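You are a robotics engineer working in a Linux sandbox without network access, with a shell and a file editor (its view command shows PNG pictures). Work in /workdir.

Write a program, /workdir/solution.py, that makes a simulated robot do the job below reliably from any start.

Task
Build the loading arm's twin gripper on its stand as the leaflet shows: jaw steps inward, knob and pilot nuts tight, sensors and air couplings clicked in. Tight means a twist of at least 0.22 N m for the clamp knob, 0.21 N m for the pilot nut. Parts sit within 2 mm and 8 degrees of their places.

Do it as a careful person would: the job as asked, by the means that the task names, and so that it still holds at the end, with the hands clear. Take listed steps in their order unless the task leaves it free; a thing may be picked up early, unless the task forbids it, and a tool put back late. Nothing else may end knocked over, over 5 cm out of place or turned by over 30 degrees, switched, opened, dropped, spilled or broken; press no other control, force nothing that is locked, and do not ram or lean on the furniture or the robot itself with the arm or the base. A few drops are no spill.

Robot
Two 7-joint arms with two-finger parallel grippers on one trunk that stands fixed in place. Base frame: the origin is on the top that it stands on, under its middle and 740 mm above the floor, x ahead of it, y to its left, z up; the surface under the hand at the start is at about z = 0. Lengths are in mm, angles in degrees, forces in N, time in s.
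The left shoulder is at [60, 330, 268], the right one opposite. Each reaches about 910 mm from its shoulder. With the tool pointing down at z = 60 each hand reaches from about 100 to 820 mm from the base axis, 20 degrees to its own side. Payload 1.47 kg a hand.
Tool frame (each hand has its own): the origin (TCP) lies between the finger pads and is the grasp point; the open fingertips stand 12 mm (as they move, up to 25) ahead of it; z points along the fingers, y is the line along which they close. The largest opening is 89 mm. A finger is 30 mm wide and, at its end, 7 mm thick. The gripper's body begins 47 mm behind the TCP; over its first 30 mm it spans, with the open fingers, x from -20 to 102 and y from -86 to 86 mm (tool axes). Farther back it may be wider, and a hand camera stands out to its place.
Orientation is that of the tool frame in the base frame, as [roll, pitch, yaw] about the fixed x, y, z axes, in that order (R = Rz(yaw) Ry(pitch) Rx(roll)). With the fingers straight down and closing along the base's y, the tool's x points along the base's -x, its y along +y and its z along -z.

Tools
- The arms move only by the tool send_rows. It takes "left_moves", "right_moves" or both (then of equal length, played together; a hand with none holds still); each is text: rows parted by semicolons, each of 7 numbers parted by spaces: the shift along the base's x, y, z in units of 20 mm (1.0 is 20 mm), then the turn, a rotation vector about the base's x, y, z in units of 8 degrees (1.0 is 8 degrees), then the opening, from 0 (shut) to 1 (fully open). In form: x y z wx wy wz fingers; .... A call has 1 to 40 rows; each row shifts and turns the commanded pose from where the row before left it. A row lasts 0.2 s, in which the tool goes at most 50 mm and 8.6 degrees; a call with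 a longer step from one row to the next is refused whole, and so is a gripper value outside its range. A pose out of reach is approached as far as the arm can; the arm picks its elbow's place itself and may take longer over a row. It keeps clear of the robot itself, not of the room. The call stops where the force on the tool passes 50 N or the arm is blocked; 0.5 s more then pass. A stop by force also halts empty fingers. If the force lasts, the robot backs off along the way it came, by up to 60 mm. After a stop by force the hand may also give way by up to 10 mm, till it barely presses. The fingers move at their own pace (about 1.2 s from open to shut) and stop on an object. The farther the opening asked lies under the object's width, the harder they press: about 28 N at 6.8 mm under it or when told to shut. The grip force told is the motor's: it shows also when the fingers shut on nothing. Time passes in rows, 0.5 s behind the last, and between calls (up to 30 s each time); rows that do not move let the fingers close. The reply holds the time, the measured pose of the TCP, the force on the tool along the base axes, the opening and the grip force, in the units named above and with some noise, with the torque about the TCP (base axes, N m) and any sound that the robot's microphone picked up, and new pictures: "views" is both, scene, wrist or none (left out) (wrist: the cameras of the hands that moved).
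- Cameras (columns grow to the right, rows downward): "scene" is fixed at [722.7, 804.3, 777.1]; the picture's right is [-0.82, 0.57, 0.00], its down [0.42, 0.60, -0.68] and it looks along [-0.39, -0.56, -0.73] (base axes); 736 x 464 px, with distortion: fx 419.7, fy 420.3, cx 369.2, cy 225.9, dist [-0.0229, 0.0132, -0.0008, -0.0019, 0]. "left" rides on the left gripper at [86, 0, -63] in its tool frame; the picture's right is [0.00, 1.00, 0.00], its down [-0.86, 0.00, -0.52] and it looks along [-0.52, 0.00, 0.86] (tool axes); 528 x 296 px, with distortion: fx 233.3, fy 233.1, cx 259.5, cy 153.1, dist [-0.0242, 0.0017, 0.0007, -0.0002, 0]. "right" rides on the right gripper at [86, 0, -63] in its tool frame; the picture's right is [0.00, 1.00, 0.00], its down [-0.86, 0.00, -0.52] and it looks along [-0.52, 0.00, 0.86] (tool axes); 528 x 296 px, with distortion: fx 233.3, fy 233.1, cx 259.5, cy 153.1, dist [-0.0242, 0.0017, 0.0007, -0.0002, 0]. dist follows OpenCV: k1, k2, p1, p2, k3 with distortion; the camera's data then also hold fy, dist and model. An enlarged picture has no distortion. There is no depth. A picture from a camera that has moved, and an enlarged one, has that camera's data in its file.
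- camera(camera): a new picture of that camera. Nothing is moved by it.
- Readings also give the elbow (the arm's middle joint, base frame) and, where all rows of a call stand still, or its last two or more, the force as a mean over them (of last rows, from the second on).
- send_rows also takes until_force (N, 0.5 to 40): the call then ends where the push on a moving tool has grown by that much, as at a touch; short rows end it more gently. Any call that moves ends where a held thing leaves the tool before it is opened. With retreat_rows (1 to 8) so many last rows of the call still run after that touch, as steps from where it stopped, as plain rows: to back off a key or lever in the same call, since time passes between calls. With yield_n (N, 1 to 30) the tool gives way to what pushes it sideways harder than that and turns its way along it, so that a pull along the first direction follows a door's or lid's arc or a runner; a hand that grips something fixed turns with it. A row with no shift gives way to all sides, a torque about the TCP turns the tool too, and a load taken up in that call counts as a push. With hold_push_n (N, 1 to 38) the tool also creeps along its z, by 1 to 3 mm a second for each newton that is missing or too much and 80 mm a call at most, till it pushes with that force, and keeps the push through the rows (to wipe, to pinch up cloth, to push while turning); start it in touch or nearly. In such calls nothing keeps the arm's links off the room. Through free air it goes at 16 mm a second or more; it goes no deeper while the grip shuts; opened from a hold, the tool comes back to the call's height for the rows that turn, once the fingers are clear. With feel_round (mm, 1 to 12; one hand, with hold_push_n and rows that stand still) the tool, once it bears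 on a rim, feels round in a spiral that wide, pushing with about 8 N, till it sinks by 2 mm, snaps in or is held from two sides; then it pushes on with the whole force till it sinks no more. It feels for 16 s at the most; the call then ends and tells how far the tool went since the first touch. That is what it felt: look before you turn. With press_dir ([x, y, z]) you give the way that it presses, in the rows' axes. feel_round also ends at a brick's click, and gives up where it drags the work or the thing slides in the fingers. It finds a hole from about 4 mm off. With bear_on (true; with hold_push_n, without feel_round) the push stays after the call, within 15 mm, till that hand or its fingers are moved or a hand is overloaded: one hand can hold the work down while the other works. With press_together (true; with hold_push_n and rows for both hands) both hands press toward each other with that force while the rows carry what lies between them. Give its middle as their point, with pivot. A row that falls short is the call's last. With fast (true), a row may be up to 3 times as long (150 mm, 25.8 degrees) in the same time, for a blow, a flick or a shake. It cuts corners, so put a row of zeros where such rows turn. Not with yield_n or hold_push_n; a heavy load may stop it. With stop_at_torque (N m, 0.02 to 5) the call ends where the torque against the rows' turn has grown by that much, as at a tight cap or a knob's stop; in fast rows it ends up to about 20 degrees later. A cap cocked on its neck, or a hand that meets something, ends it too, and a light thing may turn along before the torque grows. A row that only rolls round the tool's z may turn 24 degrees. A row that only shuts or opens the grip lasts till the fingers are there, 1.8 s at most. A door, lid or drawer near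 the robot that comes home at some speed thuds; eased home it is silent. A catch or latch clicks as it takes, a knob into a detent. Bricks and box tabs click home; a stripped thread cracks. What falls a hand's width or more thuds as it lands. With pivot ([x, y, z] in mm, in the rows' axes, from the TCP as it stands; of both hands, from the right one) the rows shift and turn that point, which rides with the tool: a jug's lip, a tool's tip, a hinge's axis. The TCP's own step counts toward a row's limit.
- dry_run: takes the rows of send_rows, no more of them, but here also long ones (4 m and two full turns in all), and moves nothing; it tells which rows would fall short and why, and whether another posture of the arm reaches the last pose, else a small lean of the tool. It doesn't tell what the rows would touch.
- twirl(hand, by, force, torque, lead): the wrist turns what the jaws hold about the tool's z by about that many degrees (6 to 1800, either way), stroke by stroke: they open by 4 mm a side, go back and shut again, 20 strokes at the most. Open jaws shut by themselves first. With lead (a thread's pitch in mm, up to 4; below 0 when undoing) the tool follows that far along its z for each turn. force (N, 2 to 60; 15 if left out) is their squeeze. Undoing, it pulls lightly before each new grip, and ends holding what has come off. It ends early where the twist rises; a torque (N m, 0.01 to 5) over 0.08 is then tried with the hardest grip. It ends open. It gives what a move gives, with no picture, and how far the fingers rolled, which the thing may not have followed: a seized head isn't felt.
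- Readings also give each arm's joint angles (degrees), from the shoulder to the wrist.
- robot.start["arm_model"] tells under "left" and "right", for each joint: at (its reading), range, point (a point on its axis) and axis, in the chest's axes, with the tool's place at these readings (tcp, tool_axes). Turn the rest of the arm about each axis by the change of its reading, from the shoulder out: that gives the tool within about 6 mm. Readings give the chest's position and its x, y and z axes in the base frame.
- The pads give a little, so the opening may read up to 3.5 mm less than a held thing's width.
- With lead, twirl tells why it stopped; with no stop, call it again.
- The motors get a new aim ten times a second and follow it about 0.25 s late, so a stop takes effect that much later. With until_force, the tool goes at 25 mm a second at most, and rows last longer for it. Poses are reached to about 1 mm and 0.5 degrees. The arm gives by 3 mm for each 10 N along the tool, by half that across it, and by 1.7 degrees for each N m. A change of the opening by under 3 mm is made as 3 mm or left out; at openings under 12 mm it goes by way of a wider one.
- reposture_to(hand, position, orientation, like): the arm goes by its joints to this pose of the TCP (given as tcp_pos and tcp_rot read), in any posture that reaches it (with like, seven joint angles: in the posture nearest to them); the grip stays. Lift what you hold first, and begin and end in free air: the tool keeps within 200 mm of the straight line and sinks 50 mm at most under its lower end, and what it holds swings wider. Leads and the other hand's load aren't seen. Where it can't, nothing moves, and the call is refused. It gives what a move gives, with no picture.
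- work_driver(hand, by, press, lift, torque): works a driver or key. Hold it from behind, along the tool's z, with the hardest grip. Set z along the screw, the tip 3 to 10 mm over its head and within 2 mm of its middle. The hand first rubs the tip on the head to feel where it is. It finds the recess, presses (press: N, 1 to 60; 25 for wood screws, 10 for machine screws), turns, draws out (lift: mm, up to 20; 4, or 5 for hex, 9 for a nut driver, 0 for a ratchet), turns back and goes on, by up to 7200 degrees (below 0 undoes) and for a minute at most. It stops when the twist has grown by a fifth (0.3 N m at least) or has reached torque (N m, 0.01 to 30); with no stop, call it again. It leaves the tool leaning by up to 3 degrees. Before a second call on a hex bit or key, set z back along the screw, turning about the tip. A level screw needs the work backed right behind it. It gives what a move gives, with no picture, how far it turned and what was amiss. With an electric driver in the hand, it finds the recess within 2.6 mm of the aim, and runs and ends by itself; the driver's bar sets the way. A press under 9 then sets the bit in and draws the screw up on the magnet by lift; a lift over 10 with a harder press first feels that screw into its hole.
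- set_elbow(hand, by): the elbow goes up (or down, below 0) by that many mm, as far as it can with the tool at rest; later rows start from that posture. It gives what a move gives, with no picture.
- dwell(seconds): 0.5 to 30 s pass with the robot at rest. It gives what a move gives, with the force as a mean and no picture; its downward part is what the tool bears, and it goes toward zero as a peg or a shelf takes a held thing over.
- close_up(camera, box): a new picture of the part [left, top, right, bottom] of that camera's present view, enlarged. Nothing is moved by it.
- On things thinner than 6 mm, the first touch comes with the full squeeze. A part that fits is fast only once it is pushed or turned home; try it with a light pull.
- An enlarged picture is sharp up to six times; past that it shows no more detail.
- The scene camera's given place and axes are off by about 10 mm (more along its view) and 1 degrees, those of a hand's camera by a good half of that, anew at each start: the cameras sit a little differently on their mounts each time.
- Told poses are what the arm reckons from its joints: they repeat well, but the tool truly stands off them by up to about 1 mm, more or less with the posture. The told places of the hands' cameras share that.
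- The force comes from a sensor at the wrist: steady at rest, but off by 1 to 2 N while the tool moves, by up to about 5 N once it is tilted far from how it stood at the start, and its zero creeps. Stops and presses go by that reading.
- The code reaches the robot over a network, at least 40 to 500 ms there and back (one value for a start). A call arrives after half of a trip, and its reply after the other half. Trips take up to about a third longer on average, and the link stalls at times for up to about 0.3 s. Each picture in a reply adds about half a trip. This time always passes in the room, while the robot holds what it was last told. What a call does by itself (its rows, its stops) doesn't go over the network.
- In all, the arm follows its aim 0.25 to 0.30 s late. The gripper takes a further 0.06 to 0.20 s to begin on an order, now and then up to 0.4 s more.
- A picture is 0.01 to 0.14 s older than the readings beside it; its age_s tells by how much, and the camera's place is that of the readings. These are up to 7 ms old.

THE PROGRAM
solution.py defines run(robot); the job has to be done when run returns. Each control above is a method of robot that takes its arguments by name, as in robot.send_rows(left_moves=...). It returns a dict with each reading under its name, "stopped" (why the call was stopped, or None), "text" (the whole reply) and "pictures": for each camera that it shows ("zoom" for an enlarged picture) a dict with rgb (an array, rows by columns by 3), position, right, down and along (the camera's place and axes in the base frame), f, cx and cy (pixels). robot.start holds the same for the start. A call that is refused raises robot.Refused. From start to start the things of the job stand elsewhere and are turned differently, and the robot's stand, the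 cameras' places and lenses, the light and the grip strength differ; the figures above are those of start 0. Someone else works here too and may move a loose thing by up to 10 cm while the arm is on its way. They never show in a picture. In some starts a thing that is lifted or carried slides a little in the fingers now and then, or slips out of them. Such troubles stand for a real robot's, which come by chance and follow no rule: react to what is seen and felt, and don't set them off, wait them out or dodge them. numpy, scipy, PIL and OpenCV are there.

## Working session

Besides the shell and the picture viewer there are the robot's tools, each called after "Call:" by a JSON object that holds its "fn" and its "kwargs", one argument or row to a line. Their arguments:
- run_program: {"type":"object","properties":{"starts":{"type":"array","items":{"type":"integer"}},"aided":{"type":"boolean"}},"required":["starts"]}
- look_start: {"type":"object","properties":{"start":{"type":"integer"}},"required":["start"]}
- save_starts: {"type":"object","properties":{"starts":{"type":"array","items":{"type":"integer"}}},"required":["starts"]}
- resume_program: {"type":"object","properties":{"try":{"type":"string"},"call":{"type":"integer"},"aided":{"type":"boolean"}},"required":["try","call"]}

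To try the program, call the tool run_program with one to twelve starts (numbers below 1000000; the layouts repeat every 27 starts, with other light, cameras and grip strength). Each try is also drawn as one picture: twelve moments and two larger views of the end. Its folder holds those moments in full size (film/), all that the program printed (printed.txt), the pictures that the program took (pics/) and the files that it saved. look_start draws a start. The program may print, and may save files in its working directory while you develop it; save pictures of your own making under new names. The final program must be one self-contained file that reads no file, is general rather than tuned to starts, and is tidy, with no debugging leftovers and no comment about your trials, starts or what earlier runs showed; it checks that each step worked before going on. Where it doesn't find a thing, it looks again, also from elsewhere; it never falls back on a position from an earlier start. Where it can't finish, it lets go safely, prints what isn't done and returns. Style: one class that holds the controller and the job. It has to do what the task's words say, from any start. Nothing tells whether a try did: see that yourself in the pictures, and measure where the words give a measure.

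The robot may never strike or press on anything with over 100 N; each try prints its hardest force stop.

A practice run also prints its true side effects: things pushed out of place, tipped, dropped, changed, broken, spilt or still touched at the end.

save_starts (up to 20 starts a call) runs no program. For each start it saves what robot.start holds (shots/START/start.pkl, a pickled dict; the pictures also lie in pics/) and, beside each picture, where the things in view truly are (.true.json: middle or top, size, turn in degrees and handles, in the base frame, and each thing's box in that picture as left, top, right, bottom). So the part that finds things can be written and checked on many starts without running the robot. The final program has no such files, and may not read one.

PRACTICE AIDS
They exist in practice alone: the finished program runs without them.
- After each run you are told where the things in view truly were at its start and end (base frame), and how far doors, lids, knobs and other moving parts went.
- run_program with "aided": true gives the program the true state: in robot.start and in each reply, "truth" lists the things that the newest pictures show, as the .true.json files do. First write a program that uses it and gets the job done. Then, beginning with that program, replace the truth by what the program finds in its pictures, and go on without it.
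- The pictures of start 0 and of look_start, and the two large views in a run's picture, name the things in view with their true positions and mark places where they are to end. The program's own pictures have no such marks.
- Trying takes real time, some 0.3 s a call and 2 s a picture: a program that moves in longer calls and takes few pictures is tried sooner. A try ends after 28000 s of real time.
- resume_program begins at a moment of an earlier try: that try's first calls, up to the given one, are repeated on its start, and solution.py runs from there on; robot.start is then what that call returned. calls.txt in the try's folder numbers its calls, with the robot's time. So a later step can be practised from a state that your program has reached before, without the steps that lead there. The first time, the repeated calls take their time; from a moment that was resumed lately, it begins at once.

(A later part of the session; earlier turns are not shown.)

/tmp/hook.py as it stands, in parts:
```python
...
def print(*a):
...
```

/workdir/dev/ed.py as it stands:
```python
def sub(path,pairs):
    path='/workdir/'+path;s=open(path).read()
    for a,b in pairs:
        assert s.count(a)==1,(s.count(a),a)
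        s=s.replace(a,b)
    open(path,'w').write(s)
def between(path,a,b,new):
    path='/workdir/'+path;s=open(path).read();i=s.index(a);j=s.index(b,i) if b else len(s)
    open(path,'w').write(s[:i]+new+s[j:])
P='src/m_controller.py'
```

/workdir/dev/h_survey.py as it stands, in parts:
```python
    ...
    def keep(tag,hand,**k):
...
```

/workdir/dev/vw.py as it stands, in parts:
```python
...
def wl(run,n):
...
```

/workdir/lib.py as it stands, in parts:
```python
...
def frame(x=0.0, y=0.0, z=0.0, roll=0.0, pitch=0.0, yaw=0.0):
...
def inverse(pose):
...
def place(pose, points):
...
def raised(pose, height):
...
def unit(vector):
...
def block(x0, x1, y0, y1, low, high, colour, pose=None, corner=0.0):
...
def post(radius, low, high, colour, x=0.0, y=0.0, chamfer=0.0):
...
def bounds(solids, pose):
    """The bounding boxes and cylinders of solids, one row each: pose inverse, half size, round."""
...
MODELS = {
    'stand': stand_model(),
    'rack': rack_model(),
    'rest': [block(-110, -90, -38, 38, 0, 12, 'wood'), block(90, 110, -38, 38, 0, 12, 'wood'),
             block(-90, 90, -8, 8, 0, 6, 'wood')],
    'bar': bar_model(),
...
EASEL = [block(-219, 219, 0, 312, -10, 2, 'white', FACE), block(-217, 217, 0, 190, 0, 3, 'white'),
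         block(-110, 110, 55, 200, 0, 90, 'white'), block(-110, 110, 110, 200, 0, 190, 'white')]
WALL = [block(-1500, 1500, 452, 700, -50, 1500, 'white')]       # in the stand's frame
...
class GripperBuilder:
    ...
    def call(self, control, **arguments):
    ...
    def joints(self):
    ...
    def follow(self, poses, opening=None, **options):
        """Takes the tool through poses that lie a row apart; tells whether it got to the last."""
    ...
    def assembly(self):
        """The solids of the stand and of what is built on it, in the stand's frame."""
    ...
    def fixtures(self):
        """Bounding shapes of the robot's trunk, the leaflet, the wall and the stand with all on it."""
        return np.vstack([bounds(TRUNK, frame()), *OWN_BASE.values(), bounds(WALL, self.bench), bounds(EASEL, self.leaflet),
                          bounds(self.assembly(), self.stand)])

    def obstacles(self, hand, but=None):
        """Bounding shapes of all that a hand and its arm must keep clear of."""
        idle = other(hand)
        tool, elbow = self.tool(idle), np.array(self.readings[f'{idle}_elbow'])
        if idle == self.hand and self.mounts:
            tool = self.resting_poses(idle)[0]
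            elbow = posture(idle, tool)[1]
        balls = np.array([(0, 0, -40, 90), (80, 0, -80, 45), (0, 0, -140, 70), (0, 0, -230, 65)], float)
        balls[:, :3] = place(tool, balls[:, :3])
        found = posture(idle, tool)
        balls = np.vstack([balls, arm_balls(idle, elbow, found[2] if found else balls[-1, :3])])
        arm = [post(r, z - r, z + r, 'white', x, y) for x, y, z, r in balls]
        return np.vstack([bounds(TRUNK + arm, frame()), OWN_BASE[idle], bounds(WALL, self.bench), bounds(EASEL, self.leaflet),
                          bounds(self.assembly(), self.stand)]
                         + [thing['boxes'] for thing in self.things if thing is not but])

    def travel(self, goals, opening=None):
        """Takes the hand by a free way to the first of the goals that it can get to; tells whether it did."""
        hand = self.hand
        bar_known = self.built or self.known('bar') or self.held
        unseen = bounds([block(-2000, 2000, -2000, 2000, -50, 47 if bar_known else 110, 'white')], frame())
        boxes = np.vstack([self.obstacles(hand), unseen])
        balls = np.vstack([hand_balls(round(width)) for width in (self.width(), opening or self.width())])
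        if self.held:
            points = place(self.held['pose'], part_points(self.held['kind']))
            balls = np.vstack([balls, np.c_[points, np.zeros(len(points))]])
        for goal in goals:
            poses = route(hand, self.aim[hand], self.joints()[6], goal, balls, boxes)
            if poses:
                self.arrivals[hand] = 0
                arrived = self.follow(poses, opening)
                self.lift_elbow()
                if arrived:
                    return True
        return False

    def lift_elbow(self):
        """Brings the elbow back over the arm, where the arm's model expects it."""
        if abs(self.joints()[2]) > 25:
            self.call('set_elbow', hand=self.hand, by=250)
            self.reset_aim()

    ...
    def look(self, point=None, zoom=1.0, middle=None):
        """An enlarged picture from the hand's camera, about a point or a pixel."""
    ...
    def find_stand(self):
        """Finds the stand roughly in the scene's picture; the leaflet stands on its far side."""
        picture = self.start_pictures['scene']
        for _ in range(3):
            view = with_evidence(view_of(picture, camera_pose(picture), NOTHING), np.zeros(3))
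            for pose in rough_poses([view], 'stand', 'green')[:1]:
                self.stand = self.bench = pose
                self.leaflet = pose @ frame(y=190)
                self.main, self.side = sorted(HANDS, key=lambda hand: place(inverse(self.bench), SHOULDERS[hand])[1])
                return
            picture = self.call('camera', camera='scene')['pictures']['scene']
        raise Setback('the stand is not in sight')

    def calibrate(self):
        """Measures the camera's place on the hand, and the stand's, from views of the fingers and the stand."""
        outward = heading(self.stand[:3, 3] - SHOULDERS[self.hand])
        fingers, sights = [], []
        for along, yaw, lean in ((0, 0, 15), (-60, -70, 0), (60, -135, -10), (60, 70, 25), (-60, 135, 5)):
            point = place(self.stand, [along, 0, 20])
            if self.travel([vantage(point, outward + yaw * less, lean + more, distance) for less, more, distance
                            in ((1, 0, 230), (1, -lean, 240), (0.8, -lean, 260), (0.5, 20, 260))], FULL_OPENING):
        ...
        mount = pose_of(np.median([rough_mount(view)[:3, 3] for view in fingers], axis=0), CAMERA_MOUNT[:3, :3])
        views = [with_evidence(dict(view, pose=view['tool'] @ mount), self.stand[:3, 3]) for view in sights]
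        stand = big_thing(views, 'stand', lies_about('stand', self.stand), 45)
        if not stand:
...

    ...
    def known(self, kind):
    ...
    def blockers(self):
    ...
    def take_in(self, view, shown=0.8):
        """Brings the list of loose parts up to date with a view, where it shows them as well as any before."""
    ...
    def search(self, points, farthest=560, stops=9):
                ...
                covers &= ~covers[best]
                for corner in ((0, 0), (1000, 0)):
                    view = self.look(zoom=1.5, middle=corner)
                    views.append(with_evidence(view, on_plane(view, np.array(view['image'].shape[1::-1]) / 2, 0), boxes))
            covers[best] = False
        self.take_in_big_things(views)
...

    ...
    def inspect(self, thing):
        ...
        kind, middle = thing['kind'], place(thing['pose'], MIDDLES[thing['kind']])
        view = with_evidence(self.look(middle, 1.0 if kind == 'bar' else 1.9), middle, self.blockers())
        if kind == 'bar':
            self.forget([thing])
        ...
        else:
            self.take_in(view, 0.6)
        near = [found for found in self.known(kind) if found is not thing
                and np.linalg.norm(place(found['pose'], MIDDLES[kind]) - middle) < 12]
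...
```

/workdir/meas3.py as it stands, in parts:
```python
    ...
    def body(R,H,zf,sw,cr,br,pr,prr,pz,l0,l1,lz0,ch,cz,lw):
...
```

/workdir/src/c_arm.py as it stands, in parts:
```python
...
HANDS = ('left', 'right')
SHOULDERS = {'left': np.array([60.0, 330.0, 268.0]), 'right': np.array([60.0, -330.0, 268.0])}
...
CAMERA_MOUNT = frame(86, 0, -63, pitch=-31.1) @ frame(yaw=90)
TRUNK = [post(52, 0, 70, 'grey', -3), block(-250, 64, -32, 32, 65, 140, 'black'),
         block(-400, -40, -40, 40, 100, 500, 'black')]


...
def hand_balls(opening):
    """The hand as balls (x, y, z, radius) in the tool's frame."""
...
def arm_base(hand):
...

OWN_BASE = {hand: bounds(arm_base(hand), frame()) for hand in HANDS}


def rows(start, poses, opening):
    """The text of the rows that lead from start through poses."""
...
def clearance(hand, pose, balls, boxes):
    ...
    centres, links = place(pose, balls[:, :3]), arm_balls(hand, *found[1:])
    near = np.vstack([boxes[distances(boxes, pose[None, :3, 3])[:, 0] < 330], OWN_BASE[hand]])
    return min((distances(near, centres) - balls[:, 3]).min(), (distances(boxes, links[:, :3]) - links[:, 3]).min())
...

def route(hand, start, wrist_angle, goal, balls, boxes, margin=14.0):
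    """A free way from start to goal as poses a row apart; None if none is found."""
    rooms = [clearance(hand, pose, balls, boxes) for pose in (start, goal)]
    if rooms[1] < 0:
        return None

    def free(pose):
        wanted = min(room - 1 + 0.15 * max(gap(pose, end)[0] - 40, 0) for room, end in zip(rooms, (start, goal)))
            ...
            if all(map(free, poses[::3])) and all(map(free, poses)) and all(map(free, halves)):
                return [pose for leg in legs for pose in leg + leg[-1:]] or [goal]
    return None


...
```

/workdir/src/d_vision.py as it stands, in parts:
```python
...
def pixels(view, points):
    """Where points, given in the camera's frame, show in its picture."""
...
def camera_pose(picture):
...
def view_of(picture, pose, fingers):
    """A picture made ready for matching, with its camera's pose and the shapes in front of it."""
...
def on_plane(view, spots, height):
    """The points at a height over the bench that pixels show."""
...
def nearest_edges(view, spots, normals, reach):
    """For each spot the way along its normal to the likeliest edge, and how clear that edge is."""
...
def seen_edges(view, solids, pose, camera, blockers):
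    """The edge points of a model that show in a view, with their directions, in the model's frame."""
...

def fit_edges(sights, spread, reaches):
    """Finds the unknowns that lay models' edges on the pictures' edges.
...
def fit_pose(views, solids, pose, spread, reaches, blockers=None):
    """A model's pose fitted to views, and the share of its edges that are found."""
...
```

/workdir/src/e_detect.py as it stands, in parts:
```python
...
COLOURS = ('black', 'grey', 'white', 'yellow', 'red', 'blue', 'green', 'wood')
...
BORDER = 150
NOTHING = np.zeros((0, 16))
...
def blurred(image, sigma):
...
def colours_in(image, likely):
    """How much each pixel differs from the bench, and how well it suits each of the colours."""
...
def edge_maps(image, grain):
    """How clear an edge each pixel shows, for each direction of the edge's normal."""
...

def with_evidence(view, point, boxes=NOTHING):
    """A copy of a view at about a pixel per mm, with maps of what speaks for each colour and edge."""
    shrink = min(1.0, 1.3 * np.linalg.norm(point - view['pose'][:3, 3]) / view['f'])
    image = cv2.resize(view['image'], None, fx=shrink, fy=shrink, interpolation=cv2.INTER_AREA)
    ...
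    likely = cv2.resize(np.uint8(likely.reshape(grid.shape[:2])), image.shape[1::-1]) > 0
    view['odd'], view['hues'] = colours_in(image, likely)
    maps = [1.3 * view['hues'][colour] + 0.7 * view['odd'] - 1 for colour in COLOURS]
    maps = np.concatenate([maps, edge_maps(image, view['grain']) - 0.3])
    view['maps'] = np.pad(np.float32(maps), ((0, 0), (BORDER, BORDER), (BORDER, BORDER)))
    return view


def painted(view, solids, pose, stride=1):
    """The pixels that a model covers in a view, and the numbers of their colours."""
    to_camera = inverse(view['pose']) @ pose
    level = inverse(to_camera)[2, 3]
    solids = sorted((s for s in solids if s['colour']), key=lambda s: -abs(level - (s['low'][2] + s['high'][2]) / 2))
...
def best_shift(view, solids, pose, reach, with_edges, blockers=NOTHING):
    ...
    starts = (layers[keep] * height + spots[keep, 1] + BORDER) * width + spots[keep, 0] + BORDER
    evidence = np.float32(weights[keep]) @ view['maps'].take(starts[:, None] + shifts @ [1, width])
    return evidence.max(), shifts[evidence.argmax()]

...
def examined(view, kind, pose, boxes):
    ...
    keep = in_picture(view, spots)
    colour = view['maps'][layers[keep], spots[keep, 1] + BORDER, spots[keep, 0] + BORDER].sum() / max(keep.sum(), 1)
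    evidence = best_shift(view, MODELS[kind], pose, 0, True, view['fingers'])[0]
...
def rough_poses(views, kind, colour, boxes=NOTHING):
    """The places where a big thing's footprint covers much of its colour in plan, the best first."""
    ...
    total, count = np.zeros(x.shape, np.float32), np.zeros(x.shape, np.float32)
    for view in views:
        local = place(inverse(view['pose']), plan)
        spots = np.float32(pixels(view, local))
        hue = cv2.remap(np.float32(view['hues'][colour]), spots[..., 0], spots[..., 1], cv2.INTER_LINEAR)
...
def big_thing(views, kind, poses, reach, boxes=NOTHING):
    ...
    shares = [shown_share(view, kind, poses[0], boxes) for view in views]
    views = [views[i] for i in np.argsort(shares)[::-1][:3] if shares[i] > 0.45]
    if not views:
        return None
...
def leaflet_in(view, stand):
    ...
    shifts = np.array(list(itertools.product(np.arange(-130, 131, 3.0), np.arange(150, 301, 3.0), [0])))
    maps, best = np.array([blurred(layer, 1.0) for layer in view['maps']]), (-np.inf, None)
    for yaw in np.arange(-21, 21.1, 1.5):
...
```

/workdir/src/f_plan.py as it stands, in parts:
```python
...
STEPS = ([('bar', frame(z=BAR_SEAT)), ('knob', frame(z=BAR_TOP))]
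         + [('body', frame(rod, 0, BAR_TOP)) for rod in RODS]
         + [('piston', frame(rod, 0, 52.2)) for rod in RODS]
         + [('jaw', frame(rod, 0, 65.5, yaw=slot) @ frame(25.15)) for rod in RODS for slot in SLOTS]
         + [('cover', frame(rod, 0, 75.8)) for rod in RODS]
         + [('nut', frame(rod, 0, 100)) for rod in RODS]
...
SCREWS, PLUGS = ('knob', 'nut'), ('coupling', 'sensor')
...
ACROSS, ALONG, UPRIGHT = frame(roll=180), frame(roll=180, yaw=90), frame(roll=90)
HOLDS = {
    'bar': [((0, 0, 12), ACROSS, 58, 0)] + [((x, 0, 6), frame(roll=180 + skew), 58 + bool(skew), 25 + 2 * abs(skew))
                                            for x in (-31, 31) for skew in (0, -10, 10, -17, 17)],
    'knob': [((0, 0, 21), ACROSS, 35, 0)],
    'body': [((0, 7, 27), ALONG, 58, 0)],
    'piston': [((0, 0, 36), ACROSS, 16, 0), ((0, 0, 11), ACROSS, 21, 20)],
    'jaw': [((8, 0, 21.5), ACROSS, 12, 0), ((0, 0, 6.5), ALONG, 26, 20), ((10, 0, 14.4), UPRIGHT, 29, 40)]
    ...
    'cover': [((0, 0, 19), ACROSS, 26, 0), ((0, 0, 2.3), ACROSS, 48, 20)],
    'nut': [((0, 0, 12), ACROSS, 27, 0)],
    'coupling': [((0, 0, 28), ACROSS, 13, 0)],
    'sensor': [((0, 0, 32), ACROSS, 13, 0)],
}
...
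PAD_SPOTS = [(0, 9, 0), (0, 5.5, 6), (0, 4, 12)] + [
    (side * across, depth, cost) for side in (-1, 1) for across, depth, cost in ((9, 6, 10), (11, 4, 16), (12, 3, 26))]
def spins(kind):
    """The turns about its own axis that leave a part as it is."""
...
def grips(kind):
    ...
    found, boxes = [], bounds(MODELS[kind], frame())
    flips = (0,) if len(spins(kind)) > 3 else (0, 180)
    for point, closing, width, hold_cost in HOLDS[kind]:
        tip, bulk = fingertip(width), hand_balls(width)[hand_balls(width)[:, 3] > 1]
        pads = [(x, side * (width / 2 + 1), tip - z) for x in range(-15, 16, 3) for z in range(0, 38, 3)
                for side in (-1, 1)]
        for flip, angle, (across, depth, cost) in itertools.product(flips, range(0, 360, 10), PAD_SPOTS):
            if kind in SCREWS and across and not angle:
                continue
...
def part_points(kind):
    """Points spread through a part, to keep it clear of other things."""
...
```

```bash
cd /workdir && cp -r src src_012 && cat > /tmp/e1.py <<'E'
from ed import *
# ---- arm
sub('src/c_arm.py',[
("""TRUNK = [post(52, 0, 70, 'grey', -3), block(-250, 64, -32, 32, 65, 140, 'black'),
         block(-400, -40, -40, 40, 100, 500, 'black')]
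""","""TRUNK = [post(56, 0, 70, 'grey'), block(-250, 64, -32, 32, 65, 140, 'black'),
         block(-400, -40, -40, 40, 100, 500, 'black')]
"""),
("""OWN_BASE = {hand: bounds(arm_base(hand), frame()) for hand in HANDS}
""","""# The room round each arm's base that the robot keeps the hands out of.
KEEP_OUT = {hand: bounds([post(72, 0, 115, 'white', x + 15, y), post(74, 115, 345, 'white', x, y)]
                         + arm_base(hand)[2:], frame()) for hand, (x, y, _) in SHOULDERS.items()}
"""),
("< 330], OWN_BASE[hand]])","< 330], KEEP_OUT[hand]])"),
('''def route(hand, start, wrist_angle, goal, balls, boxes, margin=14.0):
    """A free way from start to goal as poses a row apart; None if none is found."""''',
'''def routes(hand, start, wrist_angle, goal, balls, boxes, margin=14.0):
    """Free ways from start to goal, as poses a row apart."""'''),
("""    if rooms[1] < 0:
        return None

    def free""","""    if rooms[1] < 0:
        return

    def free"""),
("""                return [pose for leg in legs for pose in leg + leg[-1:]] or [goal]
    return None
""","""                yield [pose for leg in legs for pose in leg + leg[-1:]] or [goal]
"""),
])
# ---- vision
sub('src/d_vision.py',[
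('''def fit_edges(sights''','''def level_edges(view, solids, pose, blockers):
    """How many mm of a model's edges are found that run across a picture, and so tell its height."""
    points, directions = seen_edges(view, solids, pose, view['pose'], blockers)
    if len(points) < 12:
        return 0.0
    to_camera = inverse(view['pose']) @ pose
    spots, scale = pixels(view, place(to_camera, points)), view['f'] / np.median(place(to_camera, points)[:, 2])
    steps = 10 * (pixels(view, place(to_camera, points + 0.1 * directions)) - spots) / scale
    miss, clarity = nearest_edges(view, spots, unit(steps)[:, ::-1] * [-1, 1], max(2.0, 0.7 * scale))
    found = clarity * np.exp(-(miss / max(1.3, 0.4 * scale)) ** 2)
    return (found - 0.1) @ (steps[:, 0] * unit(steps)[:, 0])


def fit_edges(sights'''),
])
sub('src/e_detect.py',[
('''def with_evidence(view, point, boxes=NOTHING):
    """A copy of a view at about a pixel per mm, with maps of what speaks for each colour and edge."""
''','''def with_colours(view, point=None, boxes=NOTHING):
    """A copy of a view at about a pixel per mm at a point, or at the bench, with maps of its colours."""
    if point is None:
        point = on_plane(view, np.array(view['image'].shape[1::-1]) / 2, 0)
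'''),
("""    view['odd'], view['hues'] = colours_in(image, likely)
    maps = [1.3 * view['hues'][colour] + 0.7 * view['odd'] - 1 for colour in COLOURS]
    maps = np.concatenate([maps, edge_maps(image, view['grain']) - 0.3])
    view['maps'] = np.pad(np.float32(maps), ((0, 0), (BORDER, BORDER), (BORDER, BORDER)))
    return view
""",'''    view['odd'], view['hues'] = colours_in(image, likely)
    return view


def with_evidence(view, point=None, boxes=NOTHING):
    """A view with its colours and with maps of what speaks for each colour and each direction of edge."""
    view = with_colours(view, point, boxes)
    maps = [1.3 * view['hues'][colour] + 0.7 * view['odd'] - 1 for colour in COLOURS]
    maps = np.array([*maps, *(edge_maps(view['image'], view['grain']) - 0.3)], np.float16)
    return dict(view, maps=np.pad(maps, ((0, 0), (BORDER, BORDER), (BORDER, BORDER))))
'''),
("""    evidence = np.float32(weights[keep]) @ view['maps'].take(starts[:, None] + shifts @ [1, width])
""","""    evidence = np.concatenate([np.float32(weights[keep]) @ view['maps'].take(starts[:, None] + batch)
                               for batch in np.array_split(shifts @ [1, width], len(shifts) // 500 + 1)])
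"""),
("""spots[keep, 0] + BORDER].sum() / max(keep.sum(), 1)""","""spots[keep, 0] + BORDER].sum(dtype=float)
    colour /= max(keep.sum(), 1)"""),
("""    for view in views:
        local = place(inverse(view['pose']), plan)""","""    for view in (with_colours(view, boxes=boxes) for view in views):
        local = place(inverse(view['pose']), plan)"""),
("""    views = [views[i] for i in np.argsort(shares)[::-1][:3] if shares[i] > 0.45]
""","""    views = [with_evidence(views[i], poses[0][:3, 3], boxes) for i in np.argsort(shares)[::-1][:3] if shares[i] > 0.45]
"""),
("np.array([blurred(layer, 1.0) for layer in view['maps']])","np.array([blurred(np.float32(layer), 1.0) for layer in view['maps']])"),
])
# ---- plan
sub('src/f_plan.py',[
("""    'knob': [((0, 0, 21), ACROSS, 35, 0)],""","""    'knob': [((0, 0, 21), ACROSS, 35, 0), ((0, 0, 16), UPRIGHT, 32, 40)],"""),
("""((0, 0, 11), ACROSS, 21, 20)],""","""((0, 0, 11), ACROSS, 21, 20), ((0, 0, 22.5), UPRIGHT, 45, 40)],"""),
("""    'nut': [((0, 0, 12), ACROSS, 27, 0)],
    'coupling': [((0, 0, 28), ACROSS, 13, 0)],
    'sensor': [((0, 0, 32), ACROSS, 13, 0)],""","""    'nut': [((0, 0, 12), ACROSS, 27, 0), ((0, 0, 11), UPRIGHT, 22, 40)],
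    'coupling': [((0, 0, 28), ACROSS, 13, 0), ((0, 0, 19), UPRIGHT, 38, 40)],
    'sensor': [((0, 0, 32), ACROSS, 13, 0), ((0, 0, 21.8), UPRIGHT, 44, 40)],"""),
("""    flips = (0,) if len(spins(kind)) > 3 else (0, 180)
    for point, closing, width, hold_cost in HOLDS[kind]:
""","""    is_round = len(spins(kind)) > 3
    flips = (0,) if is_round else (0, 180)
    for point, closing, width, hold_cost in HOLDS[kind]:
        angles = (0, 5) if is_round and closing is UPRIGHT else range(0, 360, 10)
"""),
("itertools.product(flips, range(0, 360, 10), PAD_SPOTS):\n            if kind in SCREWS and across and not angle:","itertools.product(flips, angles, PAD_SPOTS):\n            if kind in SCREWS and closing is ACROSS and across and not angle:"),
])
# ---- controller
sub(P,[
("""        return np.vstack([bounds(TRUNK, frame()), *OWN_BASE.values(), bounds(WALL, self.bench), bounds(EASEL, self.leaflet),
                          bounds(self.assembly(), self.stand)])""",
"""        return np.vstack([bounds(TRUNK + arm_base('left') + arm_base('right'), frame()), bounds(WALL, self.bench),
                          bounds(EASEL, self.leaflet), bounds(self.assembly(), self.stand)])"""),
("""        return np.vstack([bounds(TRUNK + arm, frame()), OWN_BASE[idle], bounds(WALL, self.bench), bounds(EASEL, self.leaflet),
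                          bounds(self.assembly(), self.stand)]
""","""        arm.append(post(116, 205, 345, 'white', *SHOULDERS[idle][:2]))
        return np.vstack([bounds(TRUNK + arm, frame()), KEEP_OUT[idle], bounds(WALL, self.bench),
                          bounds(EASEL, self.leaflet), bounds(self.assembly(), self.stand)]
"""),
("""            view = with_evidence(view_of(picture, camera_pose(picture), NOTHING), np.zeros(3))
            for pose in rough_poses([view], 'stand', 'green')[:1]:""","""            for pose in rough_poses([view_of(picture, camera_pose(picture), NOTHING)], 'stand', 'green')[:1]:"""),
("""        views = [with_evidence(dict(view, pose=view['tool'] @ mount), self.stand[:3, 3]) for view in sights]
""","""        views = [dict(view, pose=view['tool'] @ mount) for view in sights]
"""),
("""                for corner in ((0, 0), (1000, 0)):
                    view = self.look(zoom=1.5, middle=corner)
                    views.append(with_evidence(view, on_plane(view, np.array(view['image'].shape[1::-1]) / 2, 0), boxes))
""","""                views += [self.look(zoom=1.5, middle=corner) for corner in ((0, 0), (1000, 0))]
"""),
("""        for view in views:
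            self.take_in(view)
""","""        for view in views:
            self.take_in(with_evidence(view, boxes=boxes))
"""),
("""        view = with_evidence(self.look(middle, 1.0 if kind == 'bar' else 1.9), middle, self.blockers())
""","""        view = self.look(middle, 1.0 if kind == 'bar' else 1.9)
"""),
("            self.take_in(view, 0.6)\n","            self.take_in(with_evidence(view, middle, self.blockers()), 0.6)\n"),
])
between(P,"    def travel(self","    def lift_elbow",'''    def load_balls(self, points, opening=None):
        """The hand, at its present and its next opening, and points of the held part, as balls in the tool's frame."""
        balls = [hand_balls(round(width)) for width in (self.width(), opening or self.width())]
        if self.held:
            balls.append(np.c_[place(self.held['pose'], points), np.zeros(len(points))])
        return np.vstack(balls)

    def meets_itself(self, poses):
        """Whether the robot would stop on a way to keep clear of its own body."""
        moves = rows(self.aim[self.hand], poses[::-(len(poses) // 40 + 1)][::-1], self.opening[self.hand])
        return 'would meet' in self.call('dry_run', **{f'{self.hand}_moves': moves})['text']

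    def travel(self, goals, opening=None, descent=0.0):
        """Takes the hand by a free way to the first goal that it can get to and descend from; tells whether it did."""
        hand = self.hand
        bar_known = self.built or self.known('bar') or self.held
        unseen = bounds([block(-2000, 2000, -2000, 2000, -50, 47 if bar_known else 110, 'white')], frame())
        boxes = np.vstack([self.obstacles(hand), unseen])
        balls = self.load_balls(self.held and part_points(self.held['kind']), opening)
        for goal in goals:
            ways = itertools.islice(routes(hand, self.aim[hand], self.joints()[6], goal, balls, boxes), 0, 12, 4)
            poses = next((way for way in ways if not self.meets_itself(way + [raised(goal, -descent)])), None)
            if poses:
                self.arrivals[hand] = 0
                arrived = self.follow(poses, opening)
                self.lift_elbow()
                if arrived:
                    return True
        return False

''')
E
./py /tmp/e1.py && ./py build.py && cat > dev/t7.py <<'E'
from vw import *
import re
for run in ['012_start0','012_start2','012_start5','012_start7']:
    for l in open(f'/workdir/runs/{run}/log.txt'):
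        if ' CHECK ' in l:
            n=int(l.split()[0]);v=wl(run,n);d=v['d'];kind,seat=STEPS[d['built']];built=STEPS[:d['built']]
            if kind in SCREWS+PLUGS: continue
            asm=MODELS['stand']+[dict(s,pose=p@s['pose']) for k,p in built for s in MODELS[k]]
            stand,sh=fit_pose([v],asm,d['stand'],[1.5,1.5,.7,0,0,.15],[2.5,2,1.5,1,1,.7],bounds(MODELS[kind],d['stand']@seat))
            blk=bounds(asm,stand)
            R=[]
            for h in(-6,-3,0,3,6,9,13):
                pose,s=fit_pose([v],MODELS[kind],stand@raised(seat,h),[.3,.3,.7,.5,.5,1.5],[2,1.5,1,1,.7],blk)
                R.append((level_edges(v,MODELS[kind],pose,np.vstack([blk,v['fingers']])),pose[2,3]-stand[2,3]-seat[2,3],s))
            print(kind,run[-1],n,'share %.2f'%R[2][2],' '.join('%3.0f(%.1f)'%r[:2] for r in R))
E
./py dev/t7.py | sort -s -k1,1
```

```text
bar 0 63 share 0.71  51(-5.2)  75(-2.6) 128(0.3)  82(2.7)  56(5.4)  27(8.7)  24(13.0)
bar 2 65 share 0.73  49(-5.5)  76(-2.6) 127(0.3)  87(2.7)  60(5.0)  31(8.7)  26(13.1)
bar 5 65 share 0.74  48(-5.6)  68(-2.6) 131(0.5)  83(2.5)  60(5.4)  34(8.6)  25(13.1)
bar 7 68 share 0.82  72(-5.3)  94(-2.6) 153(0.2) 101(2.5)  70(5.0)  50(8.6)  30(13.0)
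body 0 94 share 0.56  12(-6.0)  65(-2.0) 107(0.2)  98(2.0)  23(6.1)  63(9.3)  59(12.6)
body 0 107 share 0.55  16(-5.7)  84(-2.1) 108(-0.3)  71(1.8)  19(6.2)  57(9.2)  32(12.6)
body 2 102 share 0.56  16(-6.2)  72(-1.8) 109(0.2) 100(1.9)  19(6.1)  65(9.4)  67(12.5)
body 2 115 share 0.56  21(-5.8)  85(-2.0) 113(-0.2)  80(1.8)  24(6.1)  57(9.2)  42(12.6)
body 5 100 share 0.65  21(-6.1)  91(-1.6) 130(0.1) 121(1.8)  22(5.8)  67(9.5)  72(12.6)
body 5 117 share 0.60  18(-5.8)  78(-1.9) 119(-0.0)  96(1.7)  18(5.9)  62(9.4)  40(12.7)
body 7 117 share 0.69  25(-5.6) 101(-1.9) 135(-0.1) 120(1.7)  21(6.0)  84(9.3)  75(12.4)
body 7 143 share 0.68  27(-5.7)  92(-1.9) 126(-0.0) 113(1.8)  35(6.0)  73(9.2)  63(12.6)
cover 0 297 share 0.59   7(-6.3)  54(-1.8)  75(-0.1)  51(2.0)  34(5.8)  14(8.6)   7(13.0)
cover 0 310 share 0.58   8(-6.2)  37(-2.2)  72(-0.0)  44(2.1)  34(5.9)  20(8.7)   9(13.0)
cover 2 278 share 0.55   7(-6.2)  34(-2.2)  73(-0.0)  40(2.2)  36(5.9)  23(8.4)  10(12.8)
cover 2 291 share 0.59   5(-6.1)  45(-2.0)  75(-0.2)  39(2.0)  32(5.9)  24(8.5)  11(12.8)
cover 5 279 share 0.57   7(-6.1)  36(-2.1)  76(-0.1)  39(2.3)  31(6.0)  21(8.7)  13(13.0)
cover 5 303 share 0.59   9(-6.1)  27(-2.2)  76(-0.0)  37(2.1)  29(6.0)  21(8.7)  14(12.9)
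cover 7 272 share 0.72  10(-6.2)  64(-1.8)  93(-0.1)  64(2.0)  47(5.9)  27(8.5)  18(12.9)
cover 7 286 share 0.65  11(-6.2)  53(-1.9)  86(-0.1)  48(2.3)  39(5.8)  18(8.5)  14(12.9)
jaw 0 148 share 0.20  -0(-6.1)  10(-2.9)   7(-0.2)  -1(2.9)  18(6.1)   2(8.9)   1(12.9)
jaw 0 190 share 0.64   9(-6.1)   2(-3.1)   7(0.2)   4(2.7)   2(6.1)   8(8.7)   5(12.7)
jaw 0 217 share 0.77   8(-6.4)   1(-2.8)  14(-0.1)   4(3.0)   9(6.2)   7(9.0)   3(12.6)
jaw 0 242 share 0.64   2(-6.3)  -2(-2.9)  20(0.3)  12(2.4)   7(6.2)   8(9.3)   7(12.8)
jaw 0 258 share 0.73   3(-6.0)   4(-2.8)  12(-0.1)   4(2.9)   0(6.1)   7(8.7)   1(12.9)
jaw 0 284 share 0.72   7(-6.3)   3(-3.0)  14(0.1)   2(2.7)   7(6.3)   6(8.9)   3(12.5)
jaw 2 154 share 0.58   6(-6.5)   2(-2.9)  21(0.2)   8(2.5)  10(6.2)  12(8.8)   6(13.0)
jaw 2 170 share 0.62   8(-6.1)   4(-2.9)  17(0.3)  14(2.4)   5(6.3)   9(8.8)  11(12.9)
jaw 2 183 share 0.70   3(-5.9)   4(-3.0)  20(0.1)   4(2.8)   4(5.9)  19(8.9)   3(12.8)
jaw 2 213 share 0.64   1(-6.0)   1(-3.0)  19(0.1)   6(2.7)   9(6.1)   5(9.1)   5(13.1)
jaw 2 239 share 0.40  -0(-5.7)  13(-3.3)   4(-0.2)  11(3.1)  11(5.8)   8(8.6)   4(12.9)
jaw 2 265 share 0.75   8(-6.3)   1(-3.1)  16(0.2)   9(2.7)   7(6.2)   6(8.9)   7(12.9)
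jaw 5 156 share 0.73   5(-6.2)  -1(-2.8)  28(0.1)  14(2.2)   9(6.3)  12(9.0)  10(12.5)
jaw 5 171 share 0.66   7(-5.9)   1(-3.1)  25(0.2)  26(2.2)   9(6.2)  12(8.6)  17(12.7)
jaw 5 185 share 0.51   4(-5.9)  10(-3.2)   6(0.1)   6(2.8)  16(6.0)   8(9.1)  13(13.2)
jaw 5 212 share 0.50   6(-5.8)   7(-3.1)   0(0.1)  12(2.8)  17(5.8)   5(8.8)  15(13.0)
jaw 5 239 share 0.59   3(-6.1)   3(-2.7)  26(0.3)  18(2.3)   6(6.1)  12(8.9)  13(12.8)
jaw 5 266 share 0.82  11(-5.9)   9(-3.2)  18(0.3)   9(2.3)   8(6.2)  10(8.7)  12(12.3)
jaw 7 186 share 0.42   3(-5.9)  16(-3.1)   9(-0.6)   6(3.4)  28(5.9)   5(8.7)   6(13.0)
jaw 7 200 share 0.80   9(-6.5)   5(-2.8)  24(0.1)   3(2.6)   9(6.5)  10(8.8)   5(12.8)
jaw 7 215 share 0.79  10(-6.0)   3(-3.2)  16(0.6)  13(2.8)   6(5.9)   9(8.7)   5(12.7)
jaw 7 228 share 0.81   9(-6.3)   6(-3.0)  32(0.1)  11(2.4)   9(6.5)  11(8.7)   7(12.8)
jaw 7 245 share 0.54  11(-6.0)  11(-3.0)  13(0.3)  13(3.1)  17(6.1)  20(8.7)   6(12.8)
jaw 7 258 share 0.79  11(-5.8)   6(-3.1)  16(0.4)  13(2.5)  10(6.3)  10(8.8)  11(13.0)
piston 0 120 share 0.65   8(-5.9)  12(-2.9)  23(-0.0)   9(2.9)  13(5.9)   9(9.0)  10(12.8)
piston 0 133 share 0.63   8(-6.1)  12(-3.0)  24(0.1)  12(2.7)  13(5.9)   9(8.9)   8(12.9)
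piston 2 128 share 0.65   9(-5.9)  12(-2.9)  21(-0.0)  10(2.9)  15(5.9)  10(8.9)  12(12.9)
piston 2 141 share 0.61  11(-6.1)  16(-2.9)  23(0.2)  17(2.8)  12(5.8)  10(8.9)  10(12.9)
piston 5 130 share 0.69  10(-5.9)  13(-2.9)  26(0.0)  11(2.7)  17(6.0)  10(8.8)  15(12.8)
piston 5 143 share 0.65  10(-6.0)  16(-3.0)  27(0.1)  14(2.7)  15(5.9)  10(8.9)  10(12.7)
piston 7 157 share 0.75  14(-5.9)  15(-2.9)  30(-0.1)  13(2.7)  17(5.9)  10(8.9)  17(12.8)
piston 7 172 share 0.70  10(-5.9)  14(-3.0)  27(0.0)  11(2.7)  16(6.0)  12(8.9)  16(12.9)
```

```bash
cd /workdir && grep -h -B1 -A1 twirl runs/012_start7/log.txt | cut -c1-420 | head -16; grep -h twirl runs/012_start{0,2,5}/log.txt | sed 's/.*J7//' | cut -c1-200; grep -n -m3 twirl runs/012_start7/calls.txt | cut -c1-300
```

```text
96 252  . send_ 8 {'until_force': 5} [ 366.7 -268.7   90.7] F [0.0, -0.6, 0.1] w 36.0 J3 0 J7 -4 ['stopped in row 8 (right hand): force']
97 319  . twirl 1 {'by': 1800, 'force': 20, 'torque': 0.3, 'lead': 2.6} [ 366.8 -269.2   86.7] F [0.1, -0.1, -0.1] w 54.0 J3 50 J7 174 ['fingers rolled: 1100.0', 'strokes: 7']
98 380  . twirl 1 {'by': 1800, 'force': 20, 'torque': 0.3, 'lead': 2.6} [ 368.  -268.6   86.8] F [0.4, -0.1, 0.1] w 53.6 J3 76 J7 173 ['fingers rolled: 184.0', 'strokes: 6']
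99 444  . twirl 1 {'by': 1800, 'force': 20, 'torque': 0.3, 'lead': 2.6} [ 367.3 -268.5   83.9] F [0.0, -0.4, 0.0] w 53.3 J3 61 J7 175 ['fingers rolled: 880.0', 'strokes: 6']
100 480  . twirl 1 {'by': 1800, 'force': 20, 'torque': 0.3, 'lead': 2.6} [ 367.8 -269.1   83. ] F [-0.2, -0.3, 0.1] w 53.3 J3 29 J7 45 ['fingers rolled: 205.0', 'strokes: 4', 'stopped: the twist at the wrist rose to the torque asked for']
101 481  . send_ 1  [ 367.8 -269.1   83. ] F [-0.2, -0.1, 0.1] w 53.3 J3 29 J7 45 
--
296 1012  . send_ 8 {'until_force': 5} [ 307.1 -209.4  144.2] F [-1.7, -0.2, 0.2] w 28.1 J3 14 J7 -13 ['stopped in row 8 (right hand): force']
297 1078  . twirl 1 {'by': 1800, 'force': 20, 'torque': 0.3, 'lead': 2.6} [ 306.  -208.2  140.4] F [-1.1, -0.3, 0.4] w 41.9 J3 49 J7 175 ['fingers rolled: 1110.0', 'strokes: 7']
298 1140  . twirl 1 {'by': 1800, 'force': 20, 'torque': 0.3, 'lead': 2.6} [ 307.7 -208.8  137.6] F [-1.2, -0.3, 0.4] w 41.9 J3 48 J7 175 ['fingers rolled: 900.0', 'strokes: 6']
299 1186  . twirl 1 {'by': 1800, 'force': 20, 'torque': 0.3, 'lead': 2.6} [ 307.7 -208.6  136.6] F [-1.2, 0.0, 0.0] w 42.5 J3 19 J7 49 ['fingers rolled: 362.0', 'strokes: 5', 'stopped: the twist at the wrist rose to the torque asked for']
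300 1187  . send_ 1  [ 307.7 -208.6  136.6] F [-1.2, 0.1, 0.0] w 42.5 J3 19 J7 49 
--
312 1216  . send_ 8 {'until_force': 5} [ 427.7 -328.6  141.1] F [-1.6, -0.2, -1.0] w 27.5 J3 9 J7 -2 
313 1282  . twirl 1 {'by': 1800, 'force': 20, 'torque': 0.3, 'lead': 2.6} [ 427.7 -329.   136.3] F [-1.0, 0.1, -0.2] w 42.5 J3 64 J7 175 ['fingers rolled: 1100.0', 'strokes: 7']
314 1345  . twirl 1 {'by': 1800, 'force': 20, 'torque': 0.3, 'lead': 2.6} [ 428.8 -329.3  132.2] F [-1.1, 0.4, 0.2] w 41.6 J3 66 J7 175 ['fingers rolled: 900.0', 'strokes: 6']
 -175 ['fingers rolled: 1090.0', 'strokes: 7']
 -175 ['fingers rolled: 900.0', 'strokes: 6']
 -30 ['fingers rolled: 364.0', 'strokes: 5', 'stopped: the twist at the wrist rose to the torque asked for']
 -157 ['fingers rolled: 1070.0', 'strokes: 7']
 -158 ['fingers rolled: 900.0', 'strokes: 6']
 -37 ['fingers rolled: 285.0', 'strokes: 4', 'stopped: the twist at the wrist rose to the torque asked for']
 -175 ['fingers rolled: 1100.0', 'strokes: 7']
 -175 ['fingers rolled: 900.0', 'strokes: 6']
 6 ['fingers rolled: 378.0', 'strokes: 5', 'stopped: the twist at the wrist rose to the torque asked for']
 -175 ['fingers rolled: 1100.0', 'strokes: 7']
 -174 ['fingers rolled: 900.0', 'strokes: 6']
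 -33 ['fingers rolled: 363.0', 'strokes: 5', 'stopped: the twist at the wrist rose to the torque asked for']
 -155 ['fingers rolled: 1060.0', 'strokes: 7']
 -156 ['fingers rolled: 900.0', 'strokes: 6']
 7 ['fingers rolled: 362.0', 'strokes: 5', 'stopped: the twist at the wrist rose to the torque asked for']
 -175 ['fingers rolled: 1100.0', 'strokes: 7']
 -175 ['fingers rolled: 900.0', 'strokes: 6']
 -76 ['fingers rolled: 284.0', 'strokes: 4', 'stopped: the twist at the wrist rose to the torque asked for']
 -175 ['fingers rolled: 1100.0', 'strokes: 7']
 -175 ['fingers rolled: 900.0', 'strokes: 6']
 8 ['fingers rolled: 382.0', 'strokes: 5', 'stopped: the twist at the wrist rose to the torque asked for']
 -175 ['fingers rolled: 1100.0', 'strokes: 7']
 -175 ['fingers rolled: 900.0', 'strokes: 6']
 -32 ['fingers rolled: 362.0', 'strokes: 5', 'stopped: the twist at the wrist rose to the torque asked for']
97:97 319.2 s twirl
98:98 380.3 s twirl
99:99 444.4 s twirl
```

```bash
cd /workdir && wc -l src/*.py dev/*.py && ls runs | tail
```

```text
   225 src/a_geometry.py
   133 src/b_models.py
   194 src/c_arm.py
   120 src/d_vision.py
   330 src/e_detect.py
   130 src/f_plan.py
   701 src/m_controller.py
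    34 dev/det.py
    10 dev/ed.py
   121 dev/eng.py
    21 dev/fake.py
    21 dev/h_plug.py
    27 dev/h_self.py
    50 dev/h_survey.py
    71 dev/hook.py
    56 dev/plan_sim.py
    15 dev/t1.py
    40 dev/t2.py
    15 dev/t3.py
    23 dev/t4.py
    15 dev/t5.py
    25 dev/t6.py
    15 dev/t7.py
    32 dev/vw.py
    61 dev/x0.py
  2485 total
012_start0
012_start1
012_start10
012_start2
012_start4
012_start5
012_start7
012_start8
013_start0
013_start7
```

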